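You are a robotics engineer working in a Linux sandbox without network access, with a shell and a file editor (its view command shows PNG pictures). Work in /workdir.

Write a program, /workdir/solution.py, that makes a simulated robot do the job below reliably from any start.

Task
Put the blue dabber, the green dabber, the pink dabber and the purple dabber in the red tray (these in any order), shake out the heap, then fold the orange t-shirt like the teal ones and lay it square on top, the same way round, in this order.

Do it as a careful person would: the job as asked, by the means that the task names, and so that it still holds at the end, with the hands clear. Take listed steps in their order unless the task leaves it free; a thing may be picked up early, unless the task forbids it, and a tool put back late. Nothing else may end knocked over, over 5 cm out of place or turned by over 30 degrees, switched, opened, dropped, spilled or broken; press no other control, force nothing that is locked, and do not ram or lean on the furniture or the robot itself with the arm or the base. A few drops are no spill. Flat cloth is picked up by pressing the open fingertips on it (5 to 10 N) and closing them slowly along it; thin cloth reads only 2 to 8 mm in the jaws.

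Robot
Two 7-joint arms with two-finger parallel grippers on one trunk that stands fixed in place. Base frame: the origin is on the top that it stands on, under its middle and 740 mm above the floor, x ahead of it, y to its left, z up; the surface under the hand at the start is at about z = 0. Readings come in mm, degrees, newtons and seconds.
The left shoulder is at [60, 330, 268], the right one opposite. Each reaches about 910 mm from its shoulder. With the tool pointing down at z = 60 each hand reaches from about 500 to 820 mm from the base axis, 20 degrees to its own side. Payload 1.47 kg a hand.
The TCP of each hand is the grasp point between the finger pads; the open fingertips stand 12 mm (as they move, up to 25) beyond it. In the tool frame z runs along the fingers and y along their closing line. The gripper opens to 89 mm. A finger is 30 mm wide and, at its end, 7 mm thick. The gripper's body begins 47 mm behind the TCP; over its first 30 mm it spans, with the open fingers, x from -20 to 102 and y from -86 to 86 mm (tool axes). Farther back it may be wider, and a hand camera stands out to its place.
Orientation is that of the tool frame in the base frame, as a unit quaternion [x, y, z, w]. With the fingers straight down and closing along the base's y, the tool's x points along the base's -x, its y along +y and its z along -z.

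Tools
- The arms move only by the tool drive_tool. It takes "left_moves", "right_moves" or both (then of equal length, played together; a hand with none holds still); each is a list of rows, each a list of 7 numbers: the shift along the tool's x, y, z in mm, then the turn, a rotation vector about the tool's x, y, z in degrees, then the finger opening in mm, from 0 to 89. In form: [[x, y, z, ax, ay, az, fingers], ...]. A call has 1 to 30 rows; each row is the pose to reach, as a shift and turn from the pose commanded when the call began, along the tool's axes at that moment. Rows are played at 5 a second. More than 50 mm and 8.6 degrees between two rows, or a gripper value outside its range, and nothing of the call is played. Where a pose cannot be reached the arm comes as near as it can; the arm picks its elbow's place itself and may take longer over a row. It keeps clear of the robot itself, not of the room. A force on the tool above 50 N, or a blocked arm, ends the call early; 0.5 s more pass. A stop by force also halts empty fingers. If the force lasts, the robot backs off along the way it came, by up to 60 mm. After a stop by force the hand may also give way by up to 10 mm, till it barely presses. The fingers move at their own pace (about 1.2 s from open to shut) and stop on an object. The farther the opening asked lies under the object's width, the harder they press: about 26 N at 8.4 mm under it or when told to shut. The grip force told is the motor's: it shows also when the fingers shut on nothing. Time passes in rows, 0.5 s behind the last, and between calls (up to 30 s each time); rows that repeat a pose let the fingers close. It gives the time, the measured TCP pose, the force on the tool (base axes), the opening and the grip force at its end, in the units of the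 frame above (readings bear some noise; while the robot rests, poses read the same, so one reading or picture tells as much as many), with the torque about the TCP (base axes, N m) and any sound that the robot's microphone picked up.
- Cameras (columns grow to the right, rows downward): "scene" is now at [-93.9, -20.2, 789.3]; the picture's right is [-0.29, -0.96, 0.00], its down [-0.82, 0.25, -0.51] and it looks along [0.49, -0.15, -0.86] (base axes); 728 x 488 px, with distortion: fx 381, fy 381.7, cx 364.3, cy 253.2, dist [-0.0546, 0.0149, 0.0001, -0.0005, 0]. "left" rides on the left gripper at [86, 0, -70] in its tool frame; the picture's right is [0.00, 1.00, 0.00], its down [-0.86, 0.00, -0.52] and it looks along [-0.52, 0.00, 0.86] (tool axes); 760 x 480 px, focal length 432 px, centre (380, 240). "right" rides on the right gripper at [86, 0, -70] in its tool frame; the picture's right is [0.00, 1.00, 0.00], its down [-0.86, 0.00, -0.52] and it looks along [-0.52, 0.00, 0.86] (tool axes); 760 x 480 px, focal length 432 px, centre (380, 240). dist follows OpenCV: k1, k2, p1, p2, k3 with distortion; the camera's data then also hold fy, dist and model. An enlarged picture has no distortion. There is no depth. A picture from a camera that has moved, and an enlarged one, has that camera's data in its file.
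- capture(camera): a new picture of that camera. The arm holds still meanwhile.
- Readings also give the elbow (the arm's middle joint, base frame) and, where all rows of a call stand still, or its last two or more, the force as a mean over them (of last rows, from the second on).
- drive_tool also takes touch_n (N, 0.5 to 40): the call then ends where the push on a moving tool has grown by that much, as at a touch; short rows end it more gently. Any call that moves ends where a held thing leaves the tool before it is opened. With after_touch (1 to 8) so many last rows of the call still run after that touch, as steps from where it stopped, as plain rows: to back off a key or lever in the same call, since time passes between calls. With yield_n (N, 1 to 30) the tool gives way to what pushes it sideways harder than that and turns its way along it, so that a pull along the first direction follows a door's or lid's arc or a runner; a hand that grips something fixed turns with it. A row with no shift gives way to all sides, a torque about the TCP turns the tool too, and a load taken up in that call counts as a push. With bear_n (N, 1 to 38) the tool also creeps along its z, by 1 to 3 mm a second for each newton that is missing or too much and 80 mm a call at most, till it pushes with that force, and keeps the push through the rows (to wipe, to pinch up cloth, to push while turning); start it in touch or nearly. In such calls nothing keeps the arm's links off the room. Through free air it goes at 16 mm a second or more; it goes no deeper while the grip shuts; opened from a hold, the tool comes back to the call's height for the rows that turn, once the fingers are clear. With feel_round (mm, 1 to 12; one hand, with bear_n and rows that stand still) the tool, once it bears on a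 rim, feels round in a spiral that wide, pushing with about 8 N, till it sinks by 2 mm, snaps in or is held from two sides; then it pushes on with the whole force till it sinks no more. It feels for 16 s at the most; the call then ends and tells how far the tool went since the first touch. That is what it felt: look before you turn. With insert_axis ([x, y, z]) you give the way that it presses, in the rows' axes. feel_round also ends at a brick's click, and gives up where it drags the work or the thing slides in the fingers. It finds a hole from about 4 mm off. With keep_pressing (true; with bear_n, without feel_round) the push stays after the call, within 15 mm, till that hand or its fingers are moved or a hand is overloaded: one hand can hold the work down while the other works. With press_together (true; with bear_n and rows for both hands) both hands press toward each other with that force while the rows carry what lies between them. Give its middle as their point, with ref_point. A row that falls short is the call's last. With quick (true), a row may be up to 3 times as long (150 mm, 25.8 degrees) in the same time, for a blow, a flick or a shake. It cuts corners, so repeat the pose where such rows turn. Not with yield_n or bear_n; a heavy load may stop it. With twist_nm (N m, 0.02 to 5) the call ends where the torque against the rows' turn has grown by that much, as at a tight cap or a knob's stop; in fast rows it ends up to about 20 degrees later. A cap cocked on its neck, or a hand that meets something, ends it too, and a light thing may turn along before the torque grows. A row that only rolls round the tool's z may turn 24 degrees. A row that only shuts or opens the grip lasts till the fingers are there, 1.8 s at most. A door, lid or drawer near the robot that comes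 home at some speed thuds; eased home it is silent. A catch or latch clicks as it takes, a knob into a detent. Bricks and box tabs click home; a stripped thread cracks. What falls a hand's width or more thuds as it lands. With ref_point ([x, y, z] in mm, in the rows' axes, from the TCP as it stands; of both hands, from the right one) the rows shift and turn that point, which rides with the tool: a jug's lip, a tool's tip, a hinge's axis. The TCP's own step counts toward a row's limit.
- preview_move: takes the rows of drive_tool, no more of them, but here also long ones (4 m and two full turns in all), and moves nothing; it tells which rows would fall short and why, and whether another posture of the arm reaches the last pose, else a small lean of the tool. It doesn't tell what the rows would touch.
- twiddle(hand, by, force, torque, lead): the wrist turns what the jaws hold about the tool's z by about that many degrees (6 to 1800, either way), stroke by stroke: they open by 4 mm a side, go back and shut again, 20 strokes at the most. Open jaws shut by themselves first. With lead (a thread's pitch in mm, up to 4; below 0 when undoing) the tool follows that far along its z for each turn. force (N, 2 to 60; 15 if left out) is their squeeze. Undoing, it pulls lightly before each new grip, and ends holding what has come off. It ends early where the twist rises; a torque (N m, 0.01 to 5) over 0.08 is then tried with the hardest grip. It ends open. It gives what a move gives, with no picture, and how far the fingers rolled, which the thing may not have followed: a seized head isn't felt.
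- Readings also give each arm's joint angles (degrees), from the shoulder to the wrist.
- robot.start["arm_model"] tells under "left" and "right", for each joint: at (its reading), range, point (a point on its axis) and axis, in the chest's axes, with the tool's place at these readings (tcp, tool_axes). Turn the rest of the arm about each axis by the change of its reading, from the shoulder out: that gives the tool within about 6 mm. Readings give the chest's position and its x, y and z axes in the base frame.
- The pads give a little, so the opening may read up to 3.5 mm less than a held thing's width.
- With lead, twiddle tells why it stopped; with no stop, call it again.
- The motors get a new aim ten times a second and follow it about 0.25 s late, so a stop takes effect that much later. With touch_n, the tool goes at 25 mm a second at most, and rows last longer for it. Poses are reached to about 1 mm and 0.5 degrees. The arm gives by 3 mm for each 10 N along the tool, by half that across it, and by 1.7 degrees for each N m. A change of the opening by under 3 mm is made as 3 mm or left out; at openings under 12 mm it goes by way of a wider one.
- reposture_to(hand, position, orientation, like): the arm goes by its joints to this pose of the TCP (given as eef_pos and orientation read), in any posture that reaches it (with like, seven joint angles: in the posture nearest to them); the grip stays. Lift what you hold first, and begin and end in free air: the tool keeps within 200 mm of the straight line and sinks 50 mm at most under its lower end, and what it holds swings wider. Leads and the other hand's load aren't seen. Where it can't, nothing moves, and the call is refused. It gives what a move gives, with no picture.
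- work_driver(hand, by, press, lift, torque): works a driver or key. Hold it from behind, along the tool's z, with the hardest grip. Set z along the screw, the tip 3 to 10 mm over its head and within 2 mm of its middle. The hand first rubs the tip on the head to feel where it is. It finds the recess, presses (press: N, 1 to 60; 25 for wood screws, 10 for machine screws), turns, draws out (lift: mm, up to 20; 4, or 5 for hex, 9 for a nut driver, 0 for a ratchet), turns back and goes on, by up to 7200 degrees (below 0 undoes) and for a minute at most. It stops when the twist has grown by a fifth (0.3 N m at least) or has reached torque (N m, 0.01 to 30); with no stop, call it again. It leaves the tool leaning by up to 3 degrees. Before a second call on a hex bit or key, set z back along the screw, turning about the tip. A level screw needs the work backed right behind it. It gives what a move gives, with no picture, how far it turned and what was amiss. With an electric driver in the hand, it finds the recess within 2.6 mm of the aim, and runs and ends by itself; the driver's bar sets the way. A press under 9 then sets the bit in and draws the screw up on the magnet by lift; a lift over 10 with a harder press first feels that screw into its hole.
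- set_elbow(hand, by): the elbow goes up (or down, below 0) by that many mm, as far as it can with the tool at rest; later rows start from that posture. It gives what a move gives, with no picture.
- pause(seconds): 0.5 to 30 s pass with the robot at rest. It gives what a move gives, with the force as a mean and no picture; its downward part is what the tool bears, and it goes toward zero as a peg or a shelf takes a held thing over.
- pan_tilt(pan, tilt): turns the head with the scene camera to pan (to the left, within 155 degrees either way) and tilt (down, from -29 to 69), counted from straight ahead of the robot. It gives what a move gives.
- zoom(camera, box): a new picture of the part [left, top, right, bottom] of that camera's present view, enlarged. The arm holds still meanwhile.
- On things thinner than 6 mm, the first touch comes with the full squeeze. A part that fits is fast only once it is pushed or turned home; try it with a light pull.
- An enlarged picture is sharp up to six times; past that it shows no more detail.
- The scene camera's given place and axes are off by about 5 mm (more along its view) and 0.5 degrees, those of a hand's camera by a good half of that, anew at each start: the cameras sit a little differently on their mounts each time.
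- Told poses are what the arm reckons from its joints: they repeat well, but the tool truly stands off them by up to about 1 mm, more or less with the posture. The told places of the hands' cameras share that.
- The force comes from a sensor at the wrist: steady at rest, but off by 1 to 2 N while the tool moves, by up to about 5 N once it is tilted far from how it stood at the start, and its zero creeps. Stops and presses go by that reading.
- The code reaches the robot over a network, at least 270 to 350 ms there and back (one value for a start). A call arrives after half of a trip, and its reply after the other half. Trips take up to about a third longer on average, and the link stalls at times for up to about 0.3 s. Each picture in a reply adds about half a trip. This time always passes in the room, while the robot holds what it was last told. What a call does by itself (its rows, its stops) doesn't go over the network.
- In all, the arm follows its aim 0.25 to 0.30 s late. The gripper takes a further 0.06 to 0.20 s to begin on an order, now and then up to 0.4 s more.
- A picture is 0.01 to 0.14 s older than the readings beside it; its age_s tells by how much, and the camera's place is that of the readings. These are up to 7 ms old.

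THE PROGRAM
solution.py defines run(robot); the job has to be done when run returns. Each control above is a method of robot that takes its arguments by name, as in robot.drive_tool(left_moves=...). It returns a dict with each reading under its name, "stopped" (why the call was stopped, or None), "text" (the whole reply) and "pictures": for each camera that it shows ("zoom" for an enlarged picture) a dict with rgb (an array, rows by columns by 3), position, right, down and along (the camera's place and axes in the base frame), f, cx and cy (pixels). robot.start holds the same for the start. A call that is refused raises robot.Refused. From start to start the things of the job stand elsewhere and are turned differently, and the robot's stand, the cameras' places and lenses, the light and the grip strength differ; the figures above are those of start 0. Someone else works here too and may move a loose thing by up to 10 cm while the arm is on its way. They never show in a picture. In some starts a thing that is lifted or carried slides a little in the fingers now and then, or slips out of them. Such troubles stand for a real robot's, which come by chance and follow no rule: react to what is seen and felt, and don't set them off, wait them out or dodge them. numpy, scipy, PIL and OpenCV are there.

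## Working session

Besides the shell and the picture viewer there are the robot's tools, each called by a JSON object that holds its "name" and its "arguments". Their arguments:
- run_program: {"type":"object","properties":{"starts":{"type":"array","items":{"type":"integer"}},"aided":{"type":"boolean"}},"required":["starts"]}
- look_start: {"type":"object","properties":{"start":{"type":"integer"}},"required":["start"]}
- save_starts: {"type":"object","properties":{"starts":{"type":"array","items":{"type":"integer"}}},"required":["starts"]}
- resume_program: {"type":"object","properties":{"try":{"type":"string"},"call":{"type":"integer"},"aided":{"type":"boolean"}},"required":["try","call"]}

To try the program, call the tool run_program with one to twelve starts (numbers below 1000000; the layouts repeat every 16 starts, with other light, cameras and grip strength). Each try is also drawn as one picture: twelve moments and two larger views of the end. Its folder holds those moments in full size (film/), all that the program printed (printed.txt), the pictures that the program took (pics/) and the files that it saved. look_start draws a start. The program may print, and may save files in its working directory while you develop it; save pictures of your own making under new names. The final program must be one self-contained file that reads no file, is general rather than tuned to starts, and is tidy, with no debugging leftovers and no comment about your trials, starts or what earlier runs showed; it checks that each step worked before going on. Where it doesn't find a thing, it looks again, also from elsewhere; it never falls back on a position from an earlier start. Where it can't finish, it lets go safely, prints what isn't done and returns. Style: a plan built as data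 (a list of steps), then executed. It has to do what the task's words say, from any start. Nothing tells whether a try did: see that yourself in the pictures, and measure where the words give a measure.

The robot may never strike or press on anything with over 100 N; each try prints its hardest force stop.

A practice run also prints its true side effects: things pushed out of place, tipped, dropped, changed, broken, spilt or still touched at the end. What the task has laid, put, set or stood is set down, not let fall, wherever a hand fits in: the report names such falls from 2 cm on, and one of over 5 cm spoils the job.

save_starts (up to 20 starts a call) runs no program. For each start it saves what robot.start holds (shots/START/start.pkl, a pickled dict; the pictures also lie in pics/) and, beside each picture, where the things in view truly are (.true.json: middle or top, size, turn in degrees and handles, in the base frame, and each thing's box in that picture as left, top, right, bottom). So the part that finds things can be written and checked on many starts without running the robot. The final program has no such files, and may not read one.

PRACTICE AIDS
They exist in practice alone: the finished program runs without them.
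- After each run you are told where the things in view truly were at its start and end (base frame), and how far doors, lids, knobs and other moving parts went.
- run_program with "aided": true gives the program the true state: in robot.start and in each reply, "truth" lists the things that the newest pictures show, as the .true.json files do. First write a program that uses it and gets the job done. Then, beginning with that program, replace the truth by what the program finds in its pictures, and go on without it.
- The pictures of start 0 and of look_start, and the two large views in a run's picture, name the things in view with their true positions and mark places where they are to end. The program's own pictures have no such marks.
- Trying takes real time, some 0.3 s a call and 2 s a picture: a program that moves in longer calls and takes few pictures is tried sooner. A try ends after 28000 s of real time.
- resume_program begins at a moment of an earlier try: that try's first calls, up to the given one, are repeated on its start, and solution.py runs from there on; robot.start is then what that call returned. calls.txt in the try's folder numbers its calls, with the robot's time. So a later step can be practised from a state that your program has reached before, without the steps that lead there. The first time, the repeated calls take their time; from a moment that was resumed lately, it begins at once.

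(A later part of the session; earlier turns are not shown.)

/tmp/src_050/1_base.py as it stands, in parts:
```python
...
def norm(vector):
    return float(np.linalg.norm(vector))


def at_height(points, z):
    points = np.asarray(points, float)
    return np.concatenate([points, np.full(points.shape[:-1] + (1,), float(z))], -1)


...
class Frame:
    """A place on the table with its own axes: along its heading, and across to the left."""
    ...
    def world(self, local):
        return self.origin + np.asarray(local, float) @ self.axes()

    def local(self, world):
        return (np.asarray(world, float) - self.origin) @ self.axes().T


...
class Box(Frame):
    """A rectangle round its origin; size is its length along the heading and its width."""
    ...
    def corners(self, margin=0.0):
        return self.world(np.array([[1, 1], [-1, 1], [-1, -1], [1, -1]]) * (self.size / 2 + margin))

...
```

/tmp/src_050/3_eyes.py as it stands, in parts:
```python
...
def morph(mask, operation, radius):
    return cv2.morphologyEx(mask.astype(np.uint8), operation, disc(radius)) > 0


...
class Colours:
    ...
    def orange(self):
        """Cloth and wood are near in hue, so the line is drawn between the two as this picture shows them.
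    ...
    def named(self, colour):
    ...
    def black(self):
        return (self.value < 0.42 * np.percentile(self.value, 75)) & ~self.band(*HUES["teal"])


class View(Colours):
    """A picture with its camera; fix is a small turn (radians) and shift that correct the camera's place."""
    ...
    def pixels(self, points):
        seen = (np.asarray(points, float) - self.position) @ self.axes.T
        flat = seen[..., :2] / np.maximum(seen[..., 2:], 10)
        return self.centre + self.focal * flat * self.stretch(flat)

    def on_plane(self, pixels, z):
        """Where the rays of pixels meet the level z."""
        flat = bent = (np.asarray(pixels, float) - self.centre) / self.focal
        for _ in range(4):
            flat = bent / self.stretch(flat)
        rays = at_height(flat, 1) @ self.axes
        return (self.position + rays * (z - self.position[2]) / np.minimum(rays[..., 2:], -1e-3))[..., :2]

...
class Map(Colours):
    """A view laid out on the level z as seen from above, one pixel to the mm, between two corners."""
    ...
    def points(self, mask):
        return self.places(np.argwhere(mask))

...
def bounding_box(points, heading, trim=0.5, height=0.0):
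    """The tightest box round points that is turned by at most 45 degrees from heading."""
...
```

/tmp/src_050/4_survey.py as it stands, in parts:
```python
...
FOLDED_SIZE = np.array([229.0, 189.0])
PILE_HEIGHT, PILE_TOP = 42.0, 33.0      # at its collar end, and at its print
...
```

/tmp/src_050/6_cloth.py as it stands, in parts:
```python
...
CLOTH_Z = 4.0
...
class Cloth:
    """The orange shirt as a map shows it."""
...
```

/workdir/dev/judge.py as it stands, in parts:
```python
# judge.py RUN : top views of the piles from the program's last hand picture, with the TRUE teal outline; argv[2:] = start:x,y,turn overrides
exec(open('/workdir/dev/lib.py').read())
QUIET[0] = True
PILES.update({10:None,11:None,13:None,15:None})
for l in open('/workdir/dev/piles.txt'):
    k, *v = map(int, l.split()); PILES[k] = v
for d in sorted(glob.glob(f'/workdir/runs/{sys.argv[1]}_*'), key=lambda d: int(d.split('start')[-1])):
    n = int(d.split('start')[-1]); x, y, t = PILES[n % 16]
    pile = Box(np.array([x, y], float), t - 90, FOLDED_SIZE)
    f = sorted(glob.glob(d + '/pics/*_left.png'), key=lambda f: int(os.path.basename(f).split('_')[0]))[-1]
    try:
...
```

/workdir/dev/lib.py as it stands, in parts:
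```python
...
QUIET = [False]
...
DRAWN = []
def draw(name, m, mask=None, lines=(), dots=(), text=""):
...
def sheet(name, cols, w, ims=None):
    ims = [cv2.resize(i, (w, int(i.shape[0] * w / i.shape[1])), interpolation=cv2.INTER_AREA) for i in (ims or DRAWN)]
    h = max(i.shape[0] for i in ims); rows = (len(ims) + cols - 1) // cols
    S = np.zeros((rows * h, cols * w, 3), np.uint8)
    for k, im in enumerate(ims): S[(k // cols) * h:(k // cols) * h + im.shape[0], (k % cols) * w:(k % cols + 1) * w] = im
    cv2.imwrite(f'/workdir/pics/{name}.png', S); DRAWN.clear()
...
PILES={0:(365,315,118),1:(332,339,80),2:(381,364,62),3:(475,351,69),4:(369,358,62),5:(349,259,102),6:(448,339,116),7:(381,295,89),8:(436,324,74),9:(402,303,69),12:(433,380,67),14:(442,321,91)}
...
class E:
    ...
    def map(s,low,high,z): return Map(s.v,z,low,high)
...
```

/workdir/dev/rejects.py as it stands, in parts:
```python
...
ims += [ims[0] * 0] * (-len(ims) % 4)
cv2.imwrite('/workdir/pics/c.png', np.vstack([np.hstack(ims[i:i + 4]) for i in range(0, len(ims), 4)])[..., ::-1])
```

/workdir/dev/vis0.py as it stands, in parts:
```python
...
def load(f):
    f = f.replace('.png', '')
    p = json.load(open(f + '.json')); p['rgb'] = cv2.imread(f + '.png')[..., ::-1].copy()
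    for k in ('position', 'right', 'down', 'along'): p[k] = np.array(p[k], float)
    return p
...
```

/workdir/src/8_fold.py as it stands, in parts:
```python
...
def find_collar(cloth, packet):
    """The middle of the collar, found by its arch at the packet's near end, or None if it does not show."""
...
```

{"name": "run_program", "arguments": {"starts": [450005,460010,470012,480014,490007,500009,510004,520001,530006,540000,550003,560013]}}

```text
start 450005: the program ran to its end; ended at 396 s after 206 calls; force stops 0; side effects: none; picture: runs/050_start450005/film.png
truly, at the start (base frame, mm): dabber middle [403.0, -346.0, 31.0], turned 157.0 degrees; red tray top [249.0, -317.0, 4.0], turned 88.0 degrees; dabber middle [477.0, -377.0, 31.0], turned 157.0 degrees; dabber middle [431.0, -279.0, 31.0], turned 157.0 degrees; dabber middle [505.0, -311.0, 31.0], turned 157.0 degrees; orange t-shirt middle [295.0, -53.0, 33.0], its own corners (two of the hem, then the upper outer ends) [[369.0, -55.0, 2.0], [305.0, -60.0, 2.0], [254.0, 44.0, 1.0], [352.0, -131.0, 1.0]], the middle of its top edge [206.0, -36.0, 2.0], 20% lying open; folded teal t-shirt middle [349.0, 259.0, 31.0], turned 102.0 degrees; folded teal t-shirt middle [338.0, 247.0, 10.0], turned 100.0 degrees; white palette middle [454.0, -328.0, 5.0], turned -23.0 degrees; red tray middle [249.0, -317.0, 15.0], turned 88.0 degrees
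truly, at the end (base frame, mm): dabber middle [217.0, -347.0, 31.0], turned 148.0 degrees; red tray top [249.0, -317.0, 4.0], turned 88.0 degrees; dabber middle [219.0, -275.0, 31.0], turned -178.0 degrees; dabber middle [276.0, -350.0, 31.0], turned 144.0 degrees; dabber middle [278.0, -276.0, 31.0], turned 168.0 degrees; orange t-shirt middle [360.0, 259.0, 53.0], its own corners (two of the hem, then the upper outer ends) [[268.0, 194.0, 46.0], [247.0, 288.0, 48.0], [324.0, 227.0, 52.0], [330.0, 268.0, 49.0]], the middle of its top edge [252.0, 220.0, 44.0], 28% lying open; white palette middle [456.0, -327.0, 5.0], turned -24.0 degrees; folded teal t-shirt middle [349.0, 259.0, 31.0], turned 102.0 degrees; folded teal t-shirt middle [338.0, 247.0, 10.0], turned 100.0 degrees; red tray middle [249.0, -317.0, 15.0], turned 88.0 degrees
Done.

start 460010: the program ran to its end; ended at 796 s after 413 calls; force stops 0; side effects: none; picture: runs/050_start460010/film.png
truly, at the start (base frame, mm): dabber middle [517.0, -429.0, 31.0], turned -93.0 degrees; red tray top [241.0, -314.0, 4.0], turned 89.0 degrees; dabber middle [521.0, -349.0, 31.0], turned -93.0 degrees; dabber middle [445.0, -425.0, 31.0], turned -93.0 degrees; dabber middle [449.0, -345.0, 31.0], turned -93.0 degrees; orange t-shirt middle [355.0, -37.0, 33.0], its own corners (two of the hem, then the upper outer ends) [[281.0, -35.0, 2.0], [345.0, -30.0, 2.0], [396.0, -134.0, 1.0], [298.0, 41.0, 1.0]], the middle of its top edge [444.0, -54.0, 2.0], 20% lying open; white palette middle [483.0, -387.0, 5.0], turned 87.0 degrees; red tray middle [241.0, -314.0, 15.0], turned 89.0 degrees; grey shirt tray middle [122.0, -603.0, 43.0], turned 90.0 degrees
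truly, at the end (base frame, mm): dabber middle [208.0, -348.0, 31.0], turned -88.0 degrees; red tray top [241.0, -314.0, 4.0], turned 89.0 degrees; dabber middle [209.0, -277.0, 31.0], turned -71.0 degrees; dabber middle [269.0, -349.0, 31.0], turned -84.0 degrees; dabber middle [270.0, -277.0, 31.0], turned -77.0 degrees; orange t-shirt middle [412.0, 334.0, 53.0], its own corners (two of the hem, then the upper outer ends) [[314.0, 266.0, 45.0], [308.0, 376.0, 46.0], [374.0, 291.0, 57.0], [371.0, 339.0, 61.0]], the middle of its top edge [295.0, 318.0, 43.0], 29% lying open; folded teal t-shirt middle [407.0, 333.0, 31.0], turned 97.0 degrees; folded teal t-shirt middle [395.0, 323.0, 10.0], turned 95.0 degrees; white palette middle [483.0, -387.0, 5.0], turned 87.0 degrees; red tray middle [241.0, -314.0, 15.0], turned 89.0 degrees
see that it lies square on the pile: the shirt does not lie square on the pile
Done.

start 470012: the program ran to its end; ended at 760 s after 376 calls; force stops 0; side effects: none; picture: runs/050_start470012/film.png
truly, at the start (base frame, mm): dabber middle [553.0, -432.0, 31.0], turned -82.0 degrees; red tray top [321.0, -320.0, 4.0], turned 84.0 degrees; dabber middle [542.0, -353.0, 31.0], turned -82.0 degrees; dabber middle [482.0, -442.0, 31.0], turned -82.0 degrees; dabber middle [471.0, -363.0, 31.0], turned -82.0 degrees; orange t-shirt middle [355.0, 13.0, 33.0], its own corners (two of the hem, then the upper outer ends) [[281.0, 15.0, 2.0], [345.0, 20.0, 2.0], [396.0, -84.0, 1.0], [298.0, 91.0, 1.0]], the middle of its top edge [444.0, -4.0, 2.0], 20% lying open; red tray middle [321.0, -320.0, 15.0], turned 84.0 degrees; white palette middle [512.0, -398.0, 5.0], turned 98.0 degrees; grey shirt tray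 middle [137.0, -559.0, 43.0], turned 91.0 degrees
truly, at the end (base frame, mm): dabber middle [286.0, -355.0, 31.0], turned -76.0 degrees; red tray top [321.0, -320.0, 4.0], turned 84.0 degrees; dabber middle [295.0, -284.0, 31.0], turned -68.0 degrees; dabber middle [344.0, -363.0, 31.0], turned -74.0 degrees; dabber middle [352.0, -291.0, 31.0], turned -65.0 degrees; orange t-shirt middle [449.0, 378.0, 54.0], its own corners (two of the hem, then the upper outer ends) [[321.0, 372.0, 51.0], [366.0, 450.0, 47.0], [404.0, 341.0, 61.0], [440.0, 440.0, 51.0]], the middle of its top edge [350.0, 423.0, 45.0], 27% lying open; folded teal t-shirt middle [433.0, 380.0, 31.0], turned 67.0 degrees; folded teal t-shirt middle [424.0, 376.0, 10.0], turned 65.0 degrees; white palette middle [512.0, -398.0, 5.0], turned 98.0 degrees; red tray middle [321.0, -320.0, 15.0], turned 84.0 degrees; grey shirt tray middle [137.0, -559.0, 43.0], turned 91.0 degrees
see that it lies square on the pile: the collar does not show in the middle
Done.

start 480014: the program ran to its end; ended at 489 s after 256 calls; force stops 0; side effects: none; picture: runs/050_start480014/film.png
truly, at the start (base frame, mm): dabber middle [542.0, -356.0, 31.0], turned 69.0 degrees; red tray top [299.0, -248.0, 4.0], turned 88.0 degrees; dabber middle [513.0, -431.0, 31.0], turned 69.0 degrees; dabber middle [609.0, -382.0, 31.0], turned 69.0 degrees; dabber middle [581.0, -457.0, 31.0], turned 69.0 degrees; orange t-shirt middle [395.0, -3.0, 33.0], its own corners (two of the hem, then the upper outer ends) [[469.0, -5.0, 2.0], [405.0, -10.0, 2.0], [354.0, 94.0, 1.0], [452.0, -81.0, 1.0]], the middle of its top edge [306.0, 14.0, 2.0], 20% lying open; white palette middle [561.0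, -406.0, 5.0], turned -111.0 degrees; red tray middle [299.0, -248.0, 15.0], turned 88.0 degrees; grey shirt tray middle [189.0, -550.0, 43.0], turned 90.0 degrees
truly, at the end (base frame, mm): dabber middle [263.0, -281.0, 31.0], turned 87.0 degrees; red tray top [299.0, -248.0, 4.0], turned 88.0 degrees; dabber middle [267.0, -210.0, 31.0], turned 112.0 degrees; dabber middle [323.0, -283.0, 31.0], turned 83.0 degrees; dabber middle [326.0, -212.0, 31.0], turned 107.0 degrees; orange t-shirt middle [447.0, 322.0, 53.0], its own corners (two of the hem, then the upper outer ends) [[329.0, 254.0, 51.0], [342.0, 351.0, 48.0], [429.0, 325.0, 57.0], [431.0, 379.0, 51.0]], the middle of its top edge [334.0, 317.0, 47.0], 28% lying open; folded teal t-shirt middle [442.0, 321.0, 31.0], turned 91.0 degrees; folded teal t-shirt middle [432.0, 318.0, 10.0], turned 88.0 degrees; white palette middle [561.0, -406.0, 5.0], turned -111.0 degrees; red tray middle [299.0, -248.0, 15.0], turned 88.0 degrees; grey shirt tray middle [189.0, -550.0, 43.0], turned 90.0 degrees
Done.

start 490007: the program ran to its end; ended at 409 s after 213 calls; force stops 0; side effects: none; picture: runs/050_start490007/film.png
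truly, at the start (base frame, mm): dabber middle [543.0, -319.0, 31.0], turned -74.0 degrees; red tray top [259.0, -260.0, 4.0], turned 62.0 degrees; dabber middle [521.0, -242.0, 31.0], turned -74.0 degrees; dabber middle [474.0, -339.0, 31.0], turned -74.0 degrees; dabber middle [452.0, -262.0, 31.0], turned -74.0 degrees; orange t-shirt middle [355.0, 13.0, 33.0], its own corners (two of the hem, then the upper outer ends) [[281.0, 15.0, 2.0], [345.0, 20.0, 2.0], [396.0, -84.0, 1.0], [298.0, 91.0, 1.0]], the middle of its top edge [444.0, -4.0, 2.0], 20% lying open; white palette middle [497.0, -290.0, 5.0], turned 106.0 degrees; red tray middle [259.0, -260.0, 15.0], turned 62.0 degrees; grey shirt tray middle [127.0, -553.0, 43.0], turned 89.0 degrees
truly, at the end (base frame, mm): dabber middle [215.0, -277.0, 31.0], turned -56.0 degrees; red tray top [259.0, -260.0, 4.0], turned 62.0 degrees; dabber middle [267.0, -306.0, 31.0], turned -77.0 degrees; dabber middle [249.0, -213.0, 31.0], turned -41.0 degrees; dabber middle [301.0, -241.0, 31.0], turned -63.0 degrees; orange t-shirt middle [394.0, 293.0, 54.0], its own corners (two of the hem, then the upper outer ends) [[287.0, 244.0, 43.0], [297.0, 335.0, 46.0], [350.0, 361.0, 54.0], [354.0, 339.0, 51.0]], the middle of its top edge [278.0, 298.0, 43.0], 27% lying open; folded teal t-shirt middle [381.0, 295.0, 31.0], turned 89.0 degrees; folded teal t-shirt middle [371.0, 294.0, 10.0], turned 86.0 degrees; white palette middle [497.0, -290.0, 5.0], turned 106.0 degrees; red tray middle [259.0, -260.0, 15.0], turned 62.0 degrees; grey shirt tray middle [127.0, -553.0, 43.0], turned 89.0 degrees
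Done.

start 500009: the program ran to its end; ended at 426 s after 213 calls; force stops 0; side effects: none; picture: runs/050_start500009/film.png
truly, at the start (base frame, mm): dabber middle [550.0, -425.0, 31.0], turned -91.0 degrees; red tray top [312.0, -340.0, 4.0], turned 85.0 degrees; dabber middle [551.0, -345.0, 31.0], turned -91.0 degrees; dabber middle [478.0, -424.0, 31.0], turned -91.0 degrees; dabber middle [479.0, -344.0, 31.0], turned -91.0 degrees; orange t-shirt middle [355.0, -37.0, 33.0], its own corners (two of the hem, then the upper outer ends) [[281.0, -35.0, 2.0], [345.0, -30.0, 2.0], [396.0, -134.0, 1.0], [298.0, 41.0, 1.0]], the middle of its top edge [444.0, -54.0, 2.0], 20% lying open; red tray middle [312.0, -340.0, 15.0], turned 85.0 degrees; white palette middle [515.0, -384.0, 5.0], turned 89.0 degrees; folded teal t-shirt middle [402.0, 303.0, 31.0], turned 69.0 degrees; grey shirt tray middle [135.0, -608.0, 43.0], turned 88.0 degrees; folded teal t-shirt middle [393.0, 300.0, 10.0], turned 66.0 degrees
truly, at the end (base frame, mm): dabber middle [279.0, -371.0, 31.0], turned -91.0 degrees; red tray top [312.0, -340.0, 4.0], turned 85.0 degrees; dabber middle [285.0, -300.0, 31.0], turned -80.0 degrees; dabber middle [339.0, -377.0, 31.0], turned -88.0 degrees; dabber middle [345.0, -304.0, 31.0], turned -84.0 degrees; orange t-shirt middle [412.0, 299.0, 53.0], its own corners (two of the hem, then the upper outer ends) [[305.0, 281.0, 51.0], [339.0, 392.0, 47.0], [389.0, 351.0, 54.0], [367.0, 313.0, 57.0]], the middle of its top edge [305.0, 347.0, 43.0], 29% lying open; folded teal t-shirt middle [402.0, 303.0, 31.0], turned 69.0 degrees; folded teal t-shirt middle [393.0, 300.0, 10.0], turned 66.0 degrees; white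 palette middle [515.0, -384.0, 5.0], turned 89.0 degrees; red tray middle [312.0, -340.0, 15.0], turned 85.0 degrees
Done.

start 510004: the program ran to its end; ended at 393 s after 210 calls; force stops 0; side effects: none; picture: runs/050_start510004/film.png
truly, at the start (base frame, mm): dabber middle [547.0, -382.0, 31.0], turned -95.0 degrees; red tray top [313.0, -269.0, 4.0], turned 80.0 degrees; dabber middle [554.0, -302.0, 31.0], turned -95.0 degrees; dabber middle [475.0, -375.0, 31.0], turned -95.0 degrees; dabber middle [483.0, -296.0, 31.0], turned -95.0 degrees; orange t-shirt middle [345.0, -3.0, 33.0], its own corners (two of the hem, then the upper outer ends) [[419.0, -5.0, 2.0], [355.0, -10.0, 2.0], [304.0, 94.0, 1.0], [402.0, -81.0, 1.0]], the middle of its top edge [256.0, 14.0, 2.0], 20% lying open; red tray middle [313.0, -269.0, 15.0], turned 80.0 degrees; white palette middle [515.0, -339.0, 5.0], turned 85.0 degrees; grey shirt tray middle [118.0, -557.0, 43.0], turned 87.0 degrees
truly, at the end (base frame, mm): dabber middle [274.0, -303.0, 31.0], turned -81.0 degrees; red tray top [313.0, -269.0, 4.0], turned 80.0 degrees; dabber middle [288.0, -232.0, 31.0], turned -75.0 degrees; dabber middle [333.0, -314.0, 31.0], turned -85.0 degrees; dabber middle [346.0, -243.0, 31.0], turned -82.0 degrees; orange t-shirt middle [385.0, 349.0, 53.0], its own corners (two of the hem, then the upper outer ends) [[268.0, 346.0, 45.0], [308.0, 421.0, 47.0], [364.0, 382.0, 57.0], [372.0, 406.0, 51.0]], the middle of its top edge [285.0, 401.0, 43.0], 27% lying open; folded teal t-shirt middle [370.0, 357.0, 31.0], turned 62.0 degrees; folded teal t-shirt middle [361.0, 354.0, 10.0], turned 59.0 degrees; white palette middle [515.0, -339.0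, 5.0], turned 85.0 degrees; red tray middle [313.0, -269.0, 15.0], turned 80.0 degrees
Done.

start 520001: the program ran to its end; ended at 1624 s after 824 calls; force stops 0; side effects: none; picture: runs/050_start520001/film.png
truly, at the start (base frame, mm): dabber middle [399.0, -312.0, 31.0], turned 99.0 degrees; red tray top [269.0, -328.0, 4.0], turned 93.0 degrees; dabber middle [412.0, -391.0, 31.0], turned 99.0 degrees; dabber middle [470.0, -301.0, 31.0], turned 99.0 degrees; dabber middle [483.0, -380.0, 31.0], turned 99.0 degrees; orange t-shirt middle [295.0, -3.0, 33.0], its own corners (two of the hem, then the upper outer ends) [[369.0, -5.0, 2.0], [305.0, -10.0, 2.0], [254.0, 94.0, 1.0], [352.0, -81.0, 1.0]], the middle of its top edge [206.0, 14.0, 2.0], 20% lying open; white palette middle [441.0, -346.0, 5.0], turned -81.0 degrees; red tray middle [269.0, -328.0, 15.0], turned 93.0 degrees; grey shirt tray middle [95.0, -562.0, 43.0], turned 88.0 degrees
truly, at the end (base frame, mm): dabber middle [231.0, -290.0, 31.0], turned 106.0 degrees; red tray top [269.0, -328.0, 4.0], turned 93.0 degrees; dabber middle [237.0, -363.0, 31.0], turned 98.0 degrees; dabber middle [292.0, -287.0, 31.0], turned 105.0 degrees; dabber middle [297.0, -360.0, 31.0], turned 98.0 degrees; orange t-shirt middle [335.0, 337.0, 53.0], its own corners (two of the hem, then the upper outer ends) [[223.0, 311.0, 43.0], [247.0, 401.0, 48.0], [316.0, 379.0, 50.0], [293.0, 366.0, 46.0]], the middle of its top edge [220.0, 351.0, 43.0], 28% lying open; white palette middle [441.0, -346.0, 5.0], turned -81.0 degrees; folded teal t-shirt middle [322.0, 342.0, 10.0], turned 78.0 degrees; red tray middle [269.0, -328.0, 15.0], turned 93.0 degrees
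shake out the heap and lay the shirt flat: the shirt has been moved
shake out the heap and lay the shirt flat: the shirt has been moved
shake out the heap and lay the shirt flat: the shirt has been moved
see that it lies square on the pile: the collar does not show in the middle
see that it lies square on the pile: the collar does not show in the middle
shake out the heap and lay the shirt flat: the shirt has been moved
shake out the heap and lay the shirt flat: the shirt has been moved
shake out the heap and lay the shirt flat: the shirt has been moved
shake out the heap and lay the shirt flat: the shirt has been moved
shake out the heap and lay the shirt flat: the shirt has been moved
Done.

start 530006: the program ran to its end; ended at 394 s after 210 calls; force stops 0; side effects: none; picture: runs/050_start530006/film.png
truly, at the start (base frame, mm): dabber middle [543.0, -245.0, 31.0], turned 59.0 degrees; red tray top [314.0, -367.0, 4.0], turned 97.0 degrees; dabber middle [503.0, -314.0, 31.0], turned 59.0 degrees; dabber middle [605.0, -282.0, 31.0], turned 59.0 degrees; dabber middle [565.0, -351.0, 31.0], turned 59.0 degrees; orange t-shirt middle [395.0, -53.0, 33.0], its own corners (two of the hem, then the upper outer ends) [[469.0, -55.0, 2.0], [405.0, -60.0, 2.0], [354.0, 44.0, 1.0], [452.0, -131.0, 1.0]], the middle of its top edge [306.0, -36.0, 2.0], 20% lying open; red tray middle [314.0, -367.0, 15.0], turned 97.0 degrees; grey shirt tray middle [206.0, -610.0, 43.0], turned 89.0 degrees; white palette middle [554.0, -298.0, 5.0], turned -121.0 degrees
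truly, at the end (base frame, mm): dabber middle [282.0, -333.0, 31.0], turned 49.0 degrees; red tray top [314.0, -367.0, 4.0], turned 97.0 degrees; dabber middle [290.0, -405.0, 31.0], turned 39.0 degrees; dabber middle [341.0, -326.0, 31.0], turned 54.0 degrees; dabber middle [350.0, -398.0, 31.0], turned 48.0 degrees; orange t-shirt middle [452.0, 340.0, 53.0], its own corners (two of the hem, then the upper outer ends) [[377.0, 268.0, 51.0], [343.0, 346.0, 50.0], [418.0, 307.0, 56.0], [407.0, 369.0, 50.0]], the middle of its top edge [347.0, 283.0, 42.0], 29% lying open; folded teal t-shirt middle [449.0, 339.0, 31.0], turned 116.0 degrees; folded teal t-shirt middle [441.0, 334.0, 10.0], turned 113.0 degrees; red tray middle [314.0, -367.0, 15.0], turned 97.0 degrees; white palette middle [554.0, -298.0, 5.0], turned -121.0 degrees; grey shirt tray middle [206.0, -610.0, 43.0], turned 89.0 degrees
Done.

start 540000: the program ran to its end; ended at 421 s after 217 calls; force stops 0; side effects: none; picture: runs/050_start540000/film.png
truly, at the start (base frame, mm): dabber middle [461.0, -480.0, 31.0], turned -93.0 degrees; red tray top [264.0, -322.0, 4.0], turned 93.0 degrees; dabber middle [465.0, -400.0, 31.0], turned -93.0 degrees; dabber middle [389.0, -476.0, 31.0], turned -93.0 degrees; dabber middle [393.0, -396.0, 31.0], turned -93.0 degrees; orange t-shirt middle [305.0, -37.0, 33.0], its own corners (two of the hem, then the upper outer ends) [[231.0, -35.0, 2.0], [295.0, -30.0, 2.0], [346.0, -134.0, 1.0], [248.0, 41.0, 1.0]], the middle of its top edge [394.0, -54.0, 2.0], 20% lying open; white palette middle [427.0, -438.0, 5.0], turned 87.0 degrees; red tray middle [264.0, -322.0, 15.0], turned 93.0 degrees; grey shirt tray middle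 [98.0, -604.0, 43.0], turned 88.0 degrees
truly, at the end (base frame, mm): dabber middle [234.0, -284.0, 31.0], turned -58.0 degrees; red tray top [264.0, -322.0, 4.0], turned 93.0 degrees; dabber middle [239.0, -360.0, 31.0], turned -93.0 degrees; dabber middle [294.0, -281.0, 31.0], turned -57.0 degrees; dabber middle [297.0, -356.0, 31.0], turned -88.0 degrees; orange t-shirt middle [374.0, 319.0, 54.0], its own corners (two of the hem, then the upper outer ends) [[299.0, 222.0, 46.0], [272.0, 306.0, 47.0], [341.0, 282.0, 60.0], [317.0, 340.0, 51.0]], the middle of its top edge [271.0, 270.0, 43.0], 27% lying open; folded teal t-shirt middle [365.0, 316.0, 31.0], turned 118.0 degrees; white palette middle [427.0, -438.0, 5.0], turned 87.0 degrees; folded teal t-shirt middle [359.0, 311.0, 10.0], turned 116.0 degrees; red tray middle [264.0, -322.0, 15.0], turned 93.0 degrees
Done.

start 550003: the program ran to its end; ended at 1158 s after 581 calls; force stops 0; side effects: none; picture: runs/050_start550003/film.png
truly, at the start (base frame, mm): dabber middle [572.0, -489.0, 31.0], turned -117.0 degrees; red tray top [303.0, -338.0, 4.0], turned 107.0 degrees; dabber middle [608.0, -418.0, 31.0], turned -117.0 degrees; dabber middle [508.0, -457.0, 31.0], turned -117.0 degrees; dabber middle [544.0, -385.0, 31.0], turned -117.0 degrees; orange t-shirt middle [405.0, -37.0, 33.0], its own corners (two of the hem, then the upper outer ends) [[331.0, -35.0, 2.0], [395.0, -30.0, 2.0], [446.0, -134.0, 1.0], [348.0, 41.0, 1.0]], the middle of its top edge [494.0, -54.0, 2.0], 20% lying open; grey shirt tray middle [220.0, -600.0, 43.0], turned 88.0 degrees; red tray middle [303.0, -338.0, 15.0], turned 107.0 degrees; white palette middle [558.0, -437.0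, 5.0], turned 63.0 degrees
truly, at the end (base frame, mm): dabber middle [263.0, -311.0, 31.0], turned -94.0 degrees; red tray top [303.0, -338.0, 4.0], turned 107.0 degrees; dabber middle [282.0, -380.0, 31.0], turned -120.0 degrees; dabber middle [320.0, -294.0, 31.0], turned -93.0 degrees; dabber middle [343.0, -362.0, 31.0], turned -117.0 degrees; orange t-shirt middle [489.0, 350.0, 52.0], its own corners (two of the hem, then the upper outer ends) [[362.0, 349.0, 47.0], [415.0, 430.0, 47.0], [472.0, 330.0, 56.0], [480.0, 411.0, 51.0]], the middle of its top edge [382.0, 393.0, 44.0], 28% lying open; folded teal t-shirt middle [476.0, 351.0, 31.0], turned 69.0 degrees; folded teal t-shirt middle [466.0, 348.0, 10.0], turned 66.0 degrees; red tray middle [303.0, -338.0, 15.0], turned 107.0 degrees; white palette middle [558.0, -437.0, 5.0], turned 63.0 degrees; grey shirt tray middle [220.0, -600.0, 43.0], turned 88.0 degrees
see that it lies square on the pile: the collar does not show in the middle
see that it lies square on the pile: the collar does not show in the middle
Done.

start 560013: the program ran to its end; ended at 416 s after 212 calls; force stops 0; side effects: none; picture: runs/050_start560013/film.png
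truly, at the start (base frame, mm): dabber middle [470.0, -263.0, 31.0], turned 94.0 degrees; red tray top [253.0, -316.0, 4.0], turned 107.0 degrees; dabber middle [475.0, -343.0, 31.0], turned 94.0 degrees; dabber middle [542.0, -259.0, 31.0], turned 94.0 degrees; dabber middle [547.0, -338.0, 31.0], turned 94.0 degrees; orange t-shirt middle [355.0, 13.0, 33.0], its own corners (two of the hem, then the upper outer ends) [[281.0, 15.0, 2.0], [345.0, 20.0, 2.0], [396.0, -84.0, 1.0], [298.0, 91.0, 1.0]], the middle of its top edge [444.0, -4.0, 2.0], 20% lying open; grey shirt tray middle [158.0, -559.0, 43.0], turned 89.0 degrees; red tray middle [253.0, -316.0, 15.0], turned 107.0 degrees; white palette middle [508.0, -301.0, 5.0], turned -86.0 degrees
truly, at the end (base frame, mm): dabber middle [211.0, -290.0, 31.0], turned 99.0 degrees; red tray top [253.0, -316.0, 4.0], turned 107.0 degrees; dabber middle [232.0, -358.0, 31.0], turned 86.0 degrees; dabber middle [268.0, -273.0, 31.0], turned 100.0 degrees; dabber middle [290.0, -342.0, 31.0], turned 92.0 degrees; orange t-shirt middle [477.0, 308.0, 53.0], its own corners (two of the hem, then the upper outer ends) [[376.0, 276.0, 44.0], [374.0, 342.0, 52.0], [451.0, 270.0, 54.0], [443.0, 354.0, 52.0]], the middle of its top edge [362.0, 318.0, 43.0], 27% lying open; folded teal t-shirt middle [466.0, 313.0, 31.0], turned 91.0 degrees; folded teal t-shirt middle [456.0, 308.0, 10.0], turned 89.0 degrees; white palette middle [508.0, -301.0, 5.0], turned -86.0 degrees; red tray middle [253.0, -316.0, 15.0], turned 107.0 degrees; grey shirt tray middle [158.0, -559.0, 43.0], turned 89.0 degrees
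Done.
```

```bash
cd /workdir; python3 dev/judge.py 050 2>&1 | tail -12; python3 dev/strict.py 050 | tail -12
cat > dev/pilechecks.py <<'E'
exec(open('/workdir/dev/lib.py').read())
for l in open('/workdir/dev/piles.txt'):
    k, *v = map(int, l.split()); PILES[k] = v
num = lambda f: int(os.path.basename(f).split('_')[0])
ims = []; said = []
def note(*x): said.append(x)
for d in sorted(glob.glob(f'/workdir/runs/{sys.argv[1]}_*')):
    n = int(d.split('start')[-1]); x, y, t = PILES[n % 16]
    pile = Box(np.array([x, y], float), t - 90, FOLDED_SIZE)
    fs = [f for f in sorted(glob.glob(d + '/pics/*_left.png'), key=num) if num(f) > 100 and load(f)['along'][2] < -0.98]
    for f in fs:
        v = View(load(f)); c = Cloth(Map(v, PILE_HEIGHT + 12, pile.origin - 190, pile.origin + 190))
        p = bounding_box(c.points, pile.heading, 0.1); col = find_collar(c, p)
        txt = f"{n}/{num(f)} {said[-1][1]} s{said[-1][2]:.2f} " + (f"{Frame(p.origin, pile.heading).local(col)[1]:.0f}" if col is not None else "none") + f" t{p.heading - pile.heading:.1f}"
        print(txt, 'last' if f == fs[-1] else 'REJ', 'over', round((np.abs(pile.local(c.outline)) - pile.size / 2).max()), 'corner', round(np.abs(pile.local(p.corners()) - pile.local(pile.corners())).max()))
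        if f != fs[-1]:
            s = 1.8; a, cc = np.meshgrid(np.arange(135, -135, -1 / s), np.arange(120, -120, -1 / s), indexing='ij')
            src = v.pixels(at_height(pile.world(np.stack([a, cc], -1)), 54)).astype(np.float32)
            im = cv2.remap(v.rgb, src[..., 0], src[..., 1], cv2.INTER_CUBIC); im = np.clip((im / 255.) ** 1.6 * 255, 0, 255).astype(np.uint8)
            cv2.rectangle(im, (int(25.5 * s), int(20.5 * s)), (int(214.5 * s), int(249.5 * s)), (0, 120, 120), 1)
            if col is not None: q = pile.local(col); cv2.circle(im, (int((120 - q[1]) * s), int((135 - q[0]) * s)), 4, (0, 0, 255), -1)
            cv2.putText(im, txt, (2, 14), 0, 0.5, (0, 0, 255), 1); ims.append(im)
ims += [ims[0] * 0] * (-len(ims) % 3)
cv2.imwrite('/workdir/pics/c.png', np.vstack([np.hstack(ims[i:i + 3]) for i in range(0, len(ims), 3)])[..., ::-1])
E
python3 dev/pilechecks.py 050
```

```text
450005  size [222 187] turn 2.5 edges near/right/far/left [-2  4  5 -3] out 7 collar [-8, -13, -14]
460010  size [227 192] turn -1.0 edges near/right/far/left [ 5 -1 -2  7] out 4 collar [2, 4, 7]
470012  size [215 184] turn -1.0 edges near/right/far/left [-9 -5  1  1] out 7 collar [4, 6, 8]
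480014  size [216 191] turn 0.2 edges near/right/far/left [-2  6 -6 -1] out 8 collar [10, 10, 6]
490007  size [221 184] turn -2.5 edges near/right/far/left [-3  4  1 -5] out 5 collar [6, 11, 4]
500009  size [219 196] turn 0.2 edges near/right/far/left [ 0  7 -4  3] out 6 collar [8, 8, 5]
510004  size [224 187] turn 2.2 edges near/right/far/left [-6  6  7 -2] out 3 collar [12, 8, 4]
520001  size [223 200] turn 0.0 edges near/right/far/left [ 6 12 -7  2] out 6 collar [-8, -8, -13]
530006  size [220 197] turn 0.2 edges near/right/far/left [ 4  4 -7  7] out 5 collar [-6, -6, -5]
540000  size [219 188] turn -0.2 edges near/right/far/left [-4  6 -2 -2] out 2 collar [6, 6, 2]
550003  size [219 188] turn -1.2 edges near/right/far/left [-3 -8 -1 11] out 3 collar [6, 8, 16]
560013  size [220 179] turn -1.0 edges near/right/far/left [-3  3 -2 -9] out 2 collar [12, 14, 7]
480014 flare [ 8 16] w 191 over 6 collar 10 10 print -2 turn 0.2
520001 flare [ 3 12] w 200 over 12 collar -8 -8 print -6 turn 0.0
530006 flare [12  8] w 197 over 7 collar -6 -6 print -22 turn 0.2
450005 flare [10  7] w 187 over 5 collar -8 -13 print -12 turn 2.5
470012 flare [ 3 10] w 184 over 1 collar 4 6 print 6 turn -1.0
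490007 flare [4 9] w 184 over 4 collar 6 11 print -5 turn -2.5
500009 flare [8 4] w 196 over 7 collar 8 8 print -4 turn 0.2
460010 flare [3 7] w 192 over 7 collar 2 4 print -2 turn -1.0
540000 flare [5 3] w 188 over 6 collar 6 6 print -12 turn -0.2
550003 flare [5 5] w 188 over 11 collar 6 8 print -12 turn -1.2
510004 flare [2 3] w 187 over 7 collar 12 8 print 1 turn 2.2
560013 flare [2 0] w 179 over 3 collar 12 14 print -6 turn -1.0
450005/242 [-110   -8] s3.08 -13 t2.5 last over 5 corner 12
460010/253 [-110   10] s3.07 12 t-1.2 REJ over 19 corner 19
460010/454 [-114    2] s3.23 4 t-1.0 last over 7 corner 6
470012/248 [-112  -20] s3.07 -22 t1.2 REJ over 7 corner 10
470012/422 [-120    4] s2.48 6 t-1.0 last over 1 corner 14
480014/294 [-110   10] s2.84 10 t0.2 last over 6 corner 8
490007/249 [-114    6] s4.28 11 t-2.5 last over 4 corner 14
500009/249 [-110    8] s3.76 8 t0.2 last over 7 corner 6
510004/245 [-112   12] s3.86 8 t2.2 last over 7 corner 17
520001/320 [-114   24] s3.16 31 t-3.5 REJ over 13 corner 16
520001/492 [-114   22] s2.84 27 t-2.8 REJ over 10 corner 11
520001/879 [-118   -8] s3.10 -8 t0.0 last over 12 corner 11
530006/246 [-112   -6] s3.69 -6 t0.2 last over 7 corner 9
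540000/253 [-110    6] s3.31 6 t-0.2 last over 6 corner 8
550003/249 [-112   30] s3.79 36 t-3.2 REJ over 10 corner 12
550003/464 [-116   14] s4.07 23 t-4.5 REJ over 26 corner 25
550003/632 [-110    6] s3.95 8 t-1.2 last over 11 corner 11
560013/249 [-112   12] s3.18 14 t-1.0 last over 3 corner 13
```

View /workdir/pics/b.png

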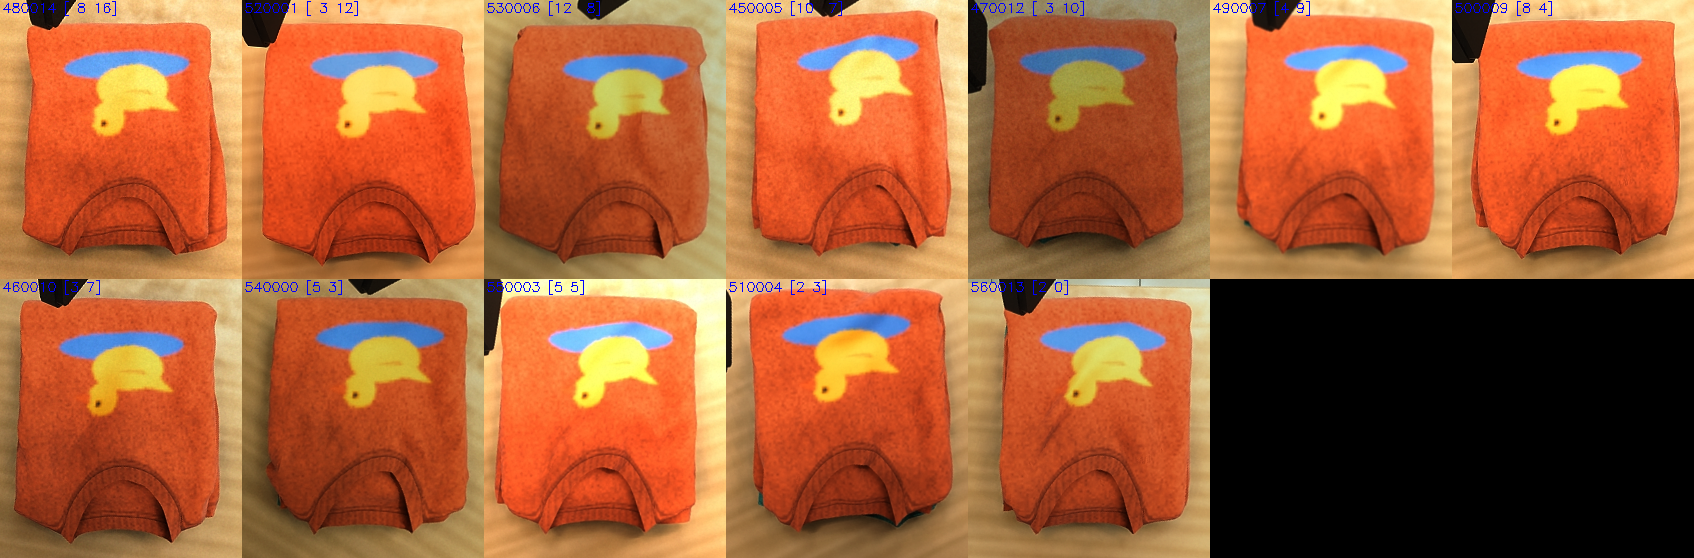

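View /workdir/pics/c.png

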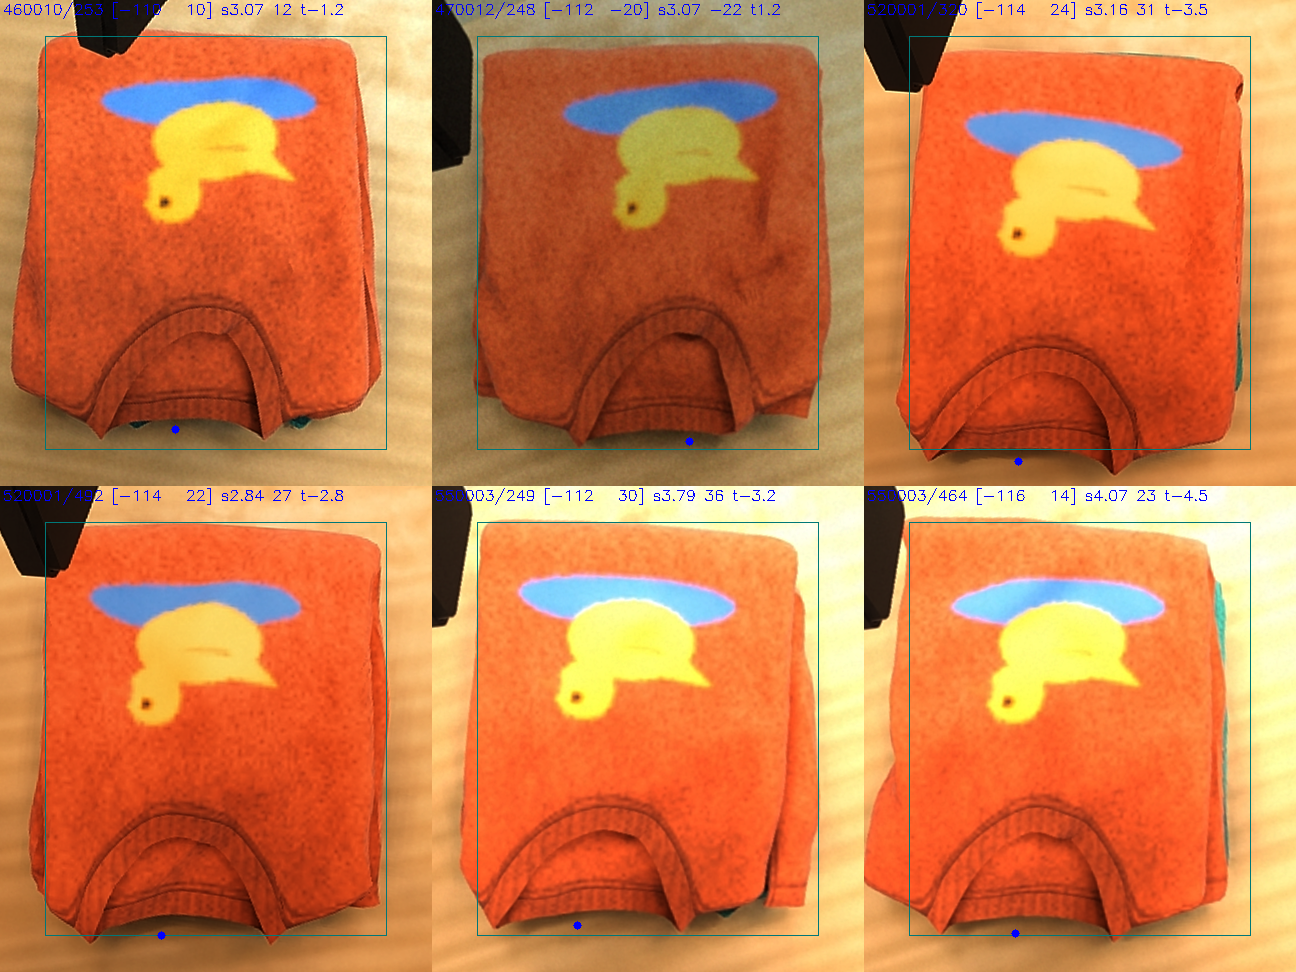

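```bash
cd /workdir && python3 dev/close.py 050_start480014 050_start520001 050_start510004; grep -n "has_moved" src/*.py; sed -n '/^def see_shirt/,/^def /p' src/6_cloth.py; cat > dev/moved.py <<'E'
exec(open('/workdir/dev/lib.py').read())
QUIET[0] = True
num = lambda f: int(os.path.basename(f).split('_')[0])
ims = []; base = None
for f in sorted(glob.glob(f'/workdir/runs/{sys.argv[1]}/pics/*_zoom.png'), key=num):
    v = View(load(f))
    c = v.on_plane(np.array(v.hue.shape[::-1]) / 2, 0); w = norm(v.on_plane([0, 244], 0) - v.on_plane([727, 244], 0))
    if abs(c[1]) > 60 or w < 650: continue
    m = Map(v, CLOTH_Z, (30, -340), (580, 340))
    hands = m.black()[:-120].mean()
    if base is not None and num(f) - base[0] < 8:
        s = base[1]
        fresh = m.orange() & ~m.black() & ~morph(s.mask | s.orange | s.map.named("red"), cv2.MORPH_DILATE, 6)
        fresh = morph(fresh, cv2.MORPH_OPEN, 3); k = np.count_nonzero(fresh)
        if k > 400 and hands > base[2]:
            print(base[0], num(f), k, m.points(fresh).mean(0).round(), round(base[2], 3), round(hands, 3))
            draw('', s.map, s.mask, text=str(base[0])); draw('', m, fresh, text=f'{num(f)} {k}')
    try: base = num(f), Cloth(m), hands
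    except Setback: base = None
if DRAWN: sheet('c', 4, 440, DRAWN[:12])
E
python3 dev/moved.py 050_start520001
```

```text
src/4_survey.py:112:def pile_has_moved(job):
src/6_cloth.py:38:    def has_moved(self, eyes):
src/6_cloth.py:113:    if cloth.has_moved(job.eyes):
src/8_fold.py:158:        if not pile_has_moved(job):
def see_shirt(job, z=CLOTH_Z):
    """Looks at the middle of the table, then at all of it, then to either side."""
    job.arms.park()
    middle, table = ((30, -340), (job.far_edge + 30, 340)), ((-100, -750), (job.far_edge + 80, job.arms.side_wall))
    for pan, window in ((0, middle), (0, table), (-40, table), (40, table)):
        job.eyes.face(pan)
        with suppress(Setback):
            cloth = Cloth(job.eyes.map(*window, z))
            if cloth.whole or window is table:
                return cloth
    raise Setback("the orange t-shirt is nowhere to be seen")


def clearance(job, points):
101 105 463 [352. -78.] 0.014 0.056
115 119 1477 [371. -32.] 0.014 0.064
129 133 1710 [372. -35.] 0.014 0.065
684 687 826 [462. -49.] 0.007 0.044
```

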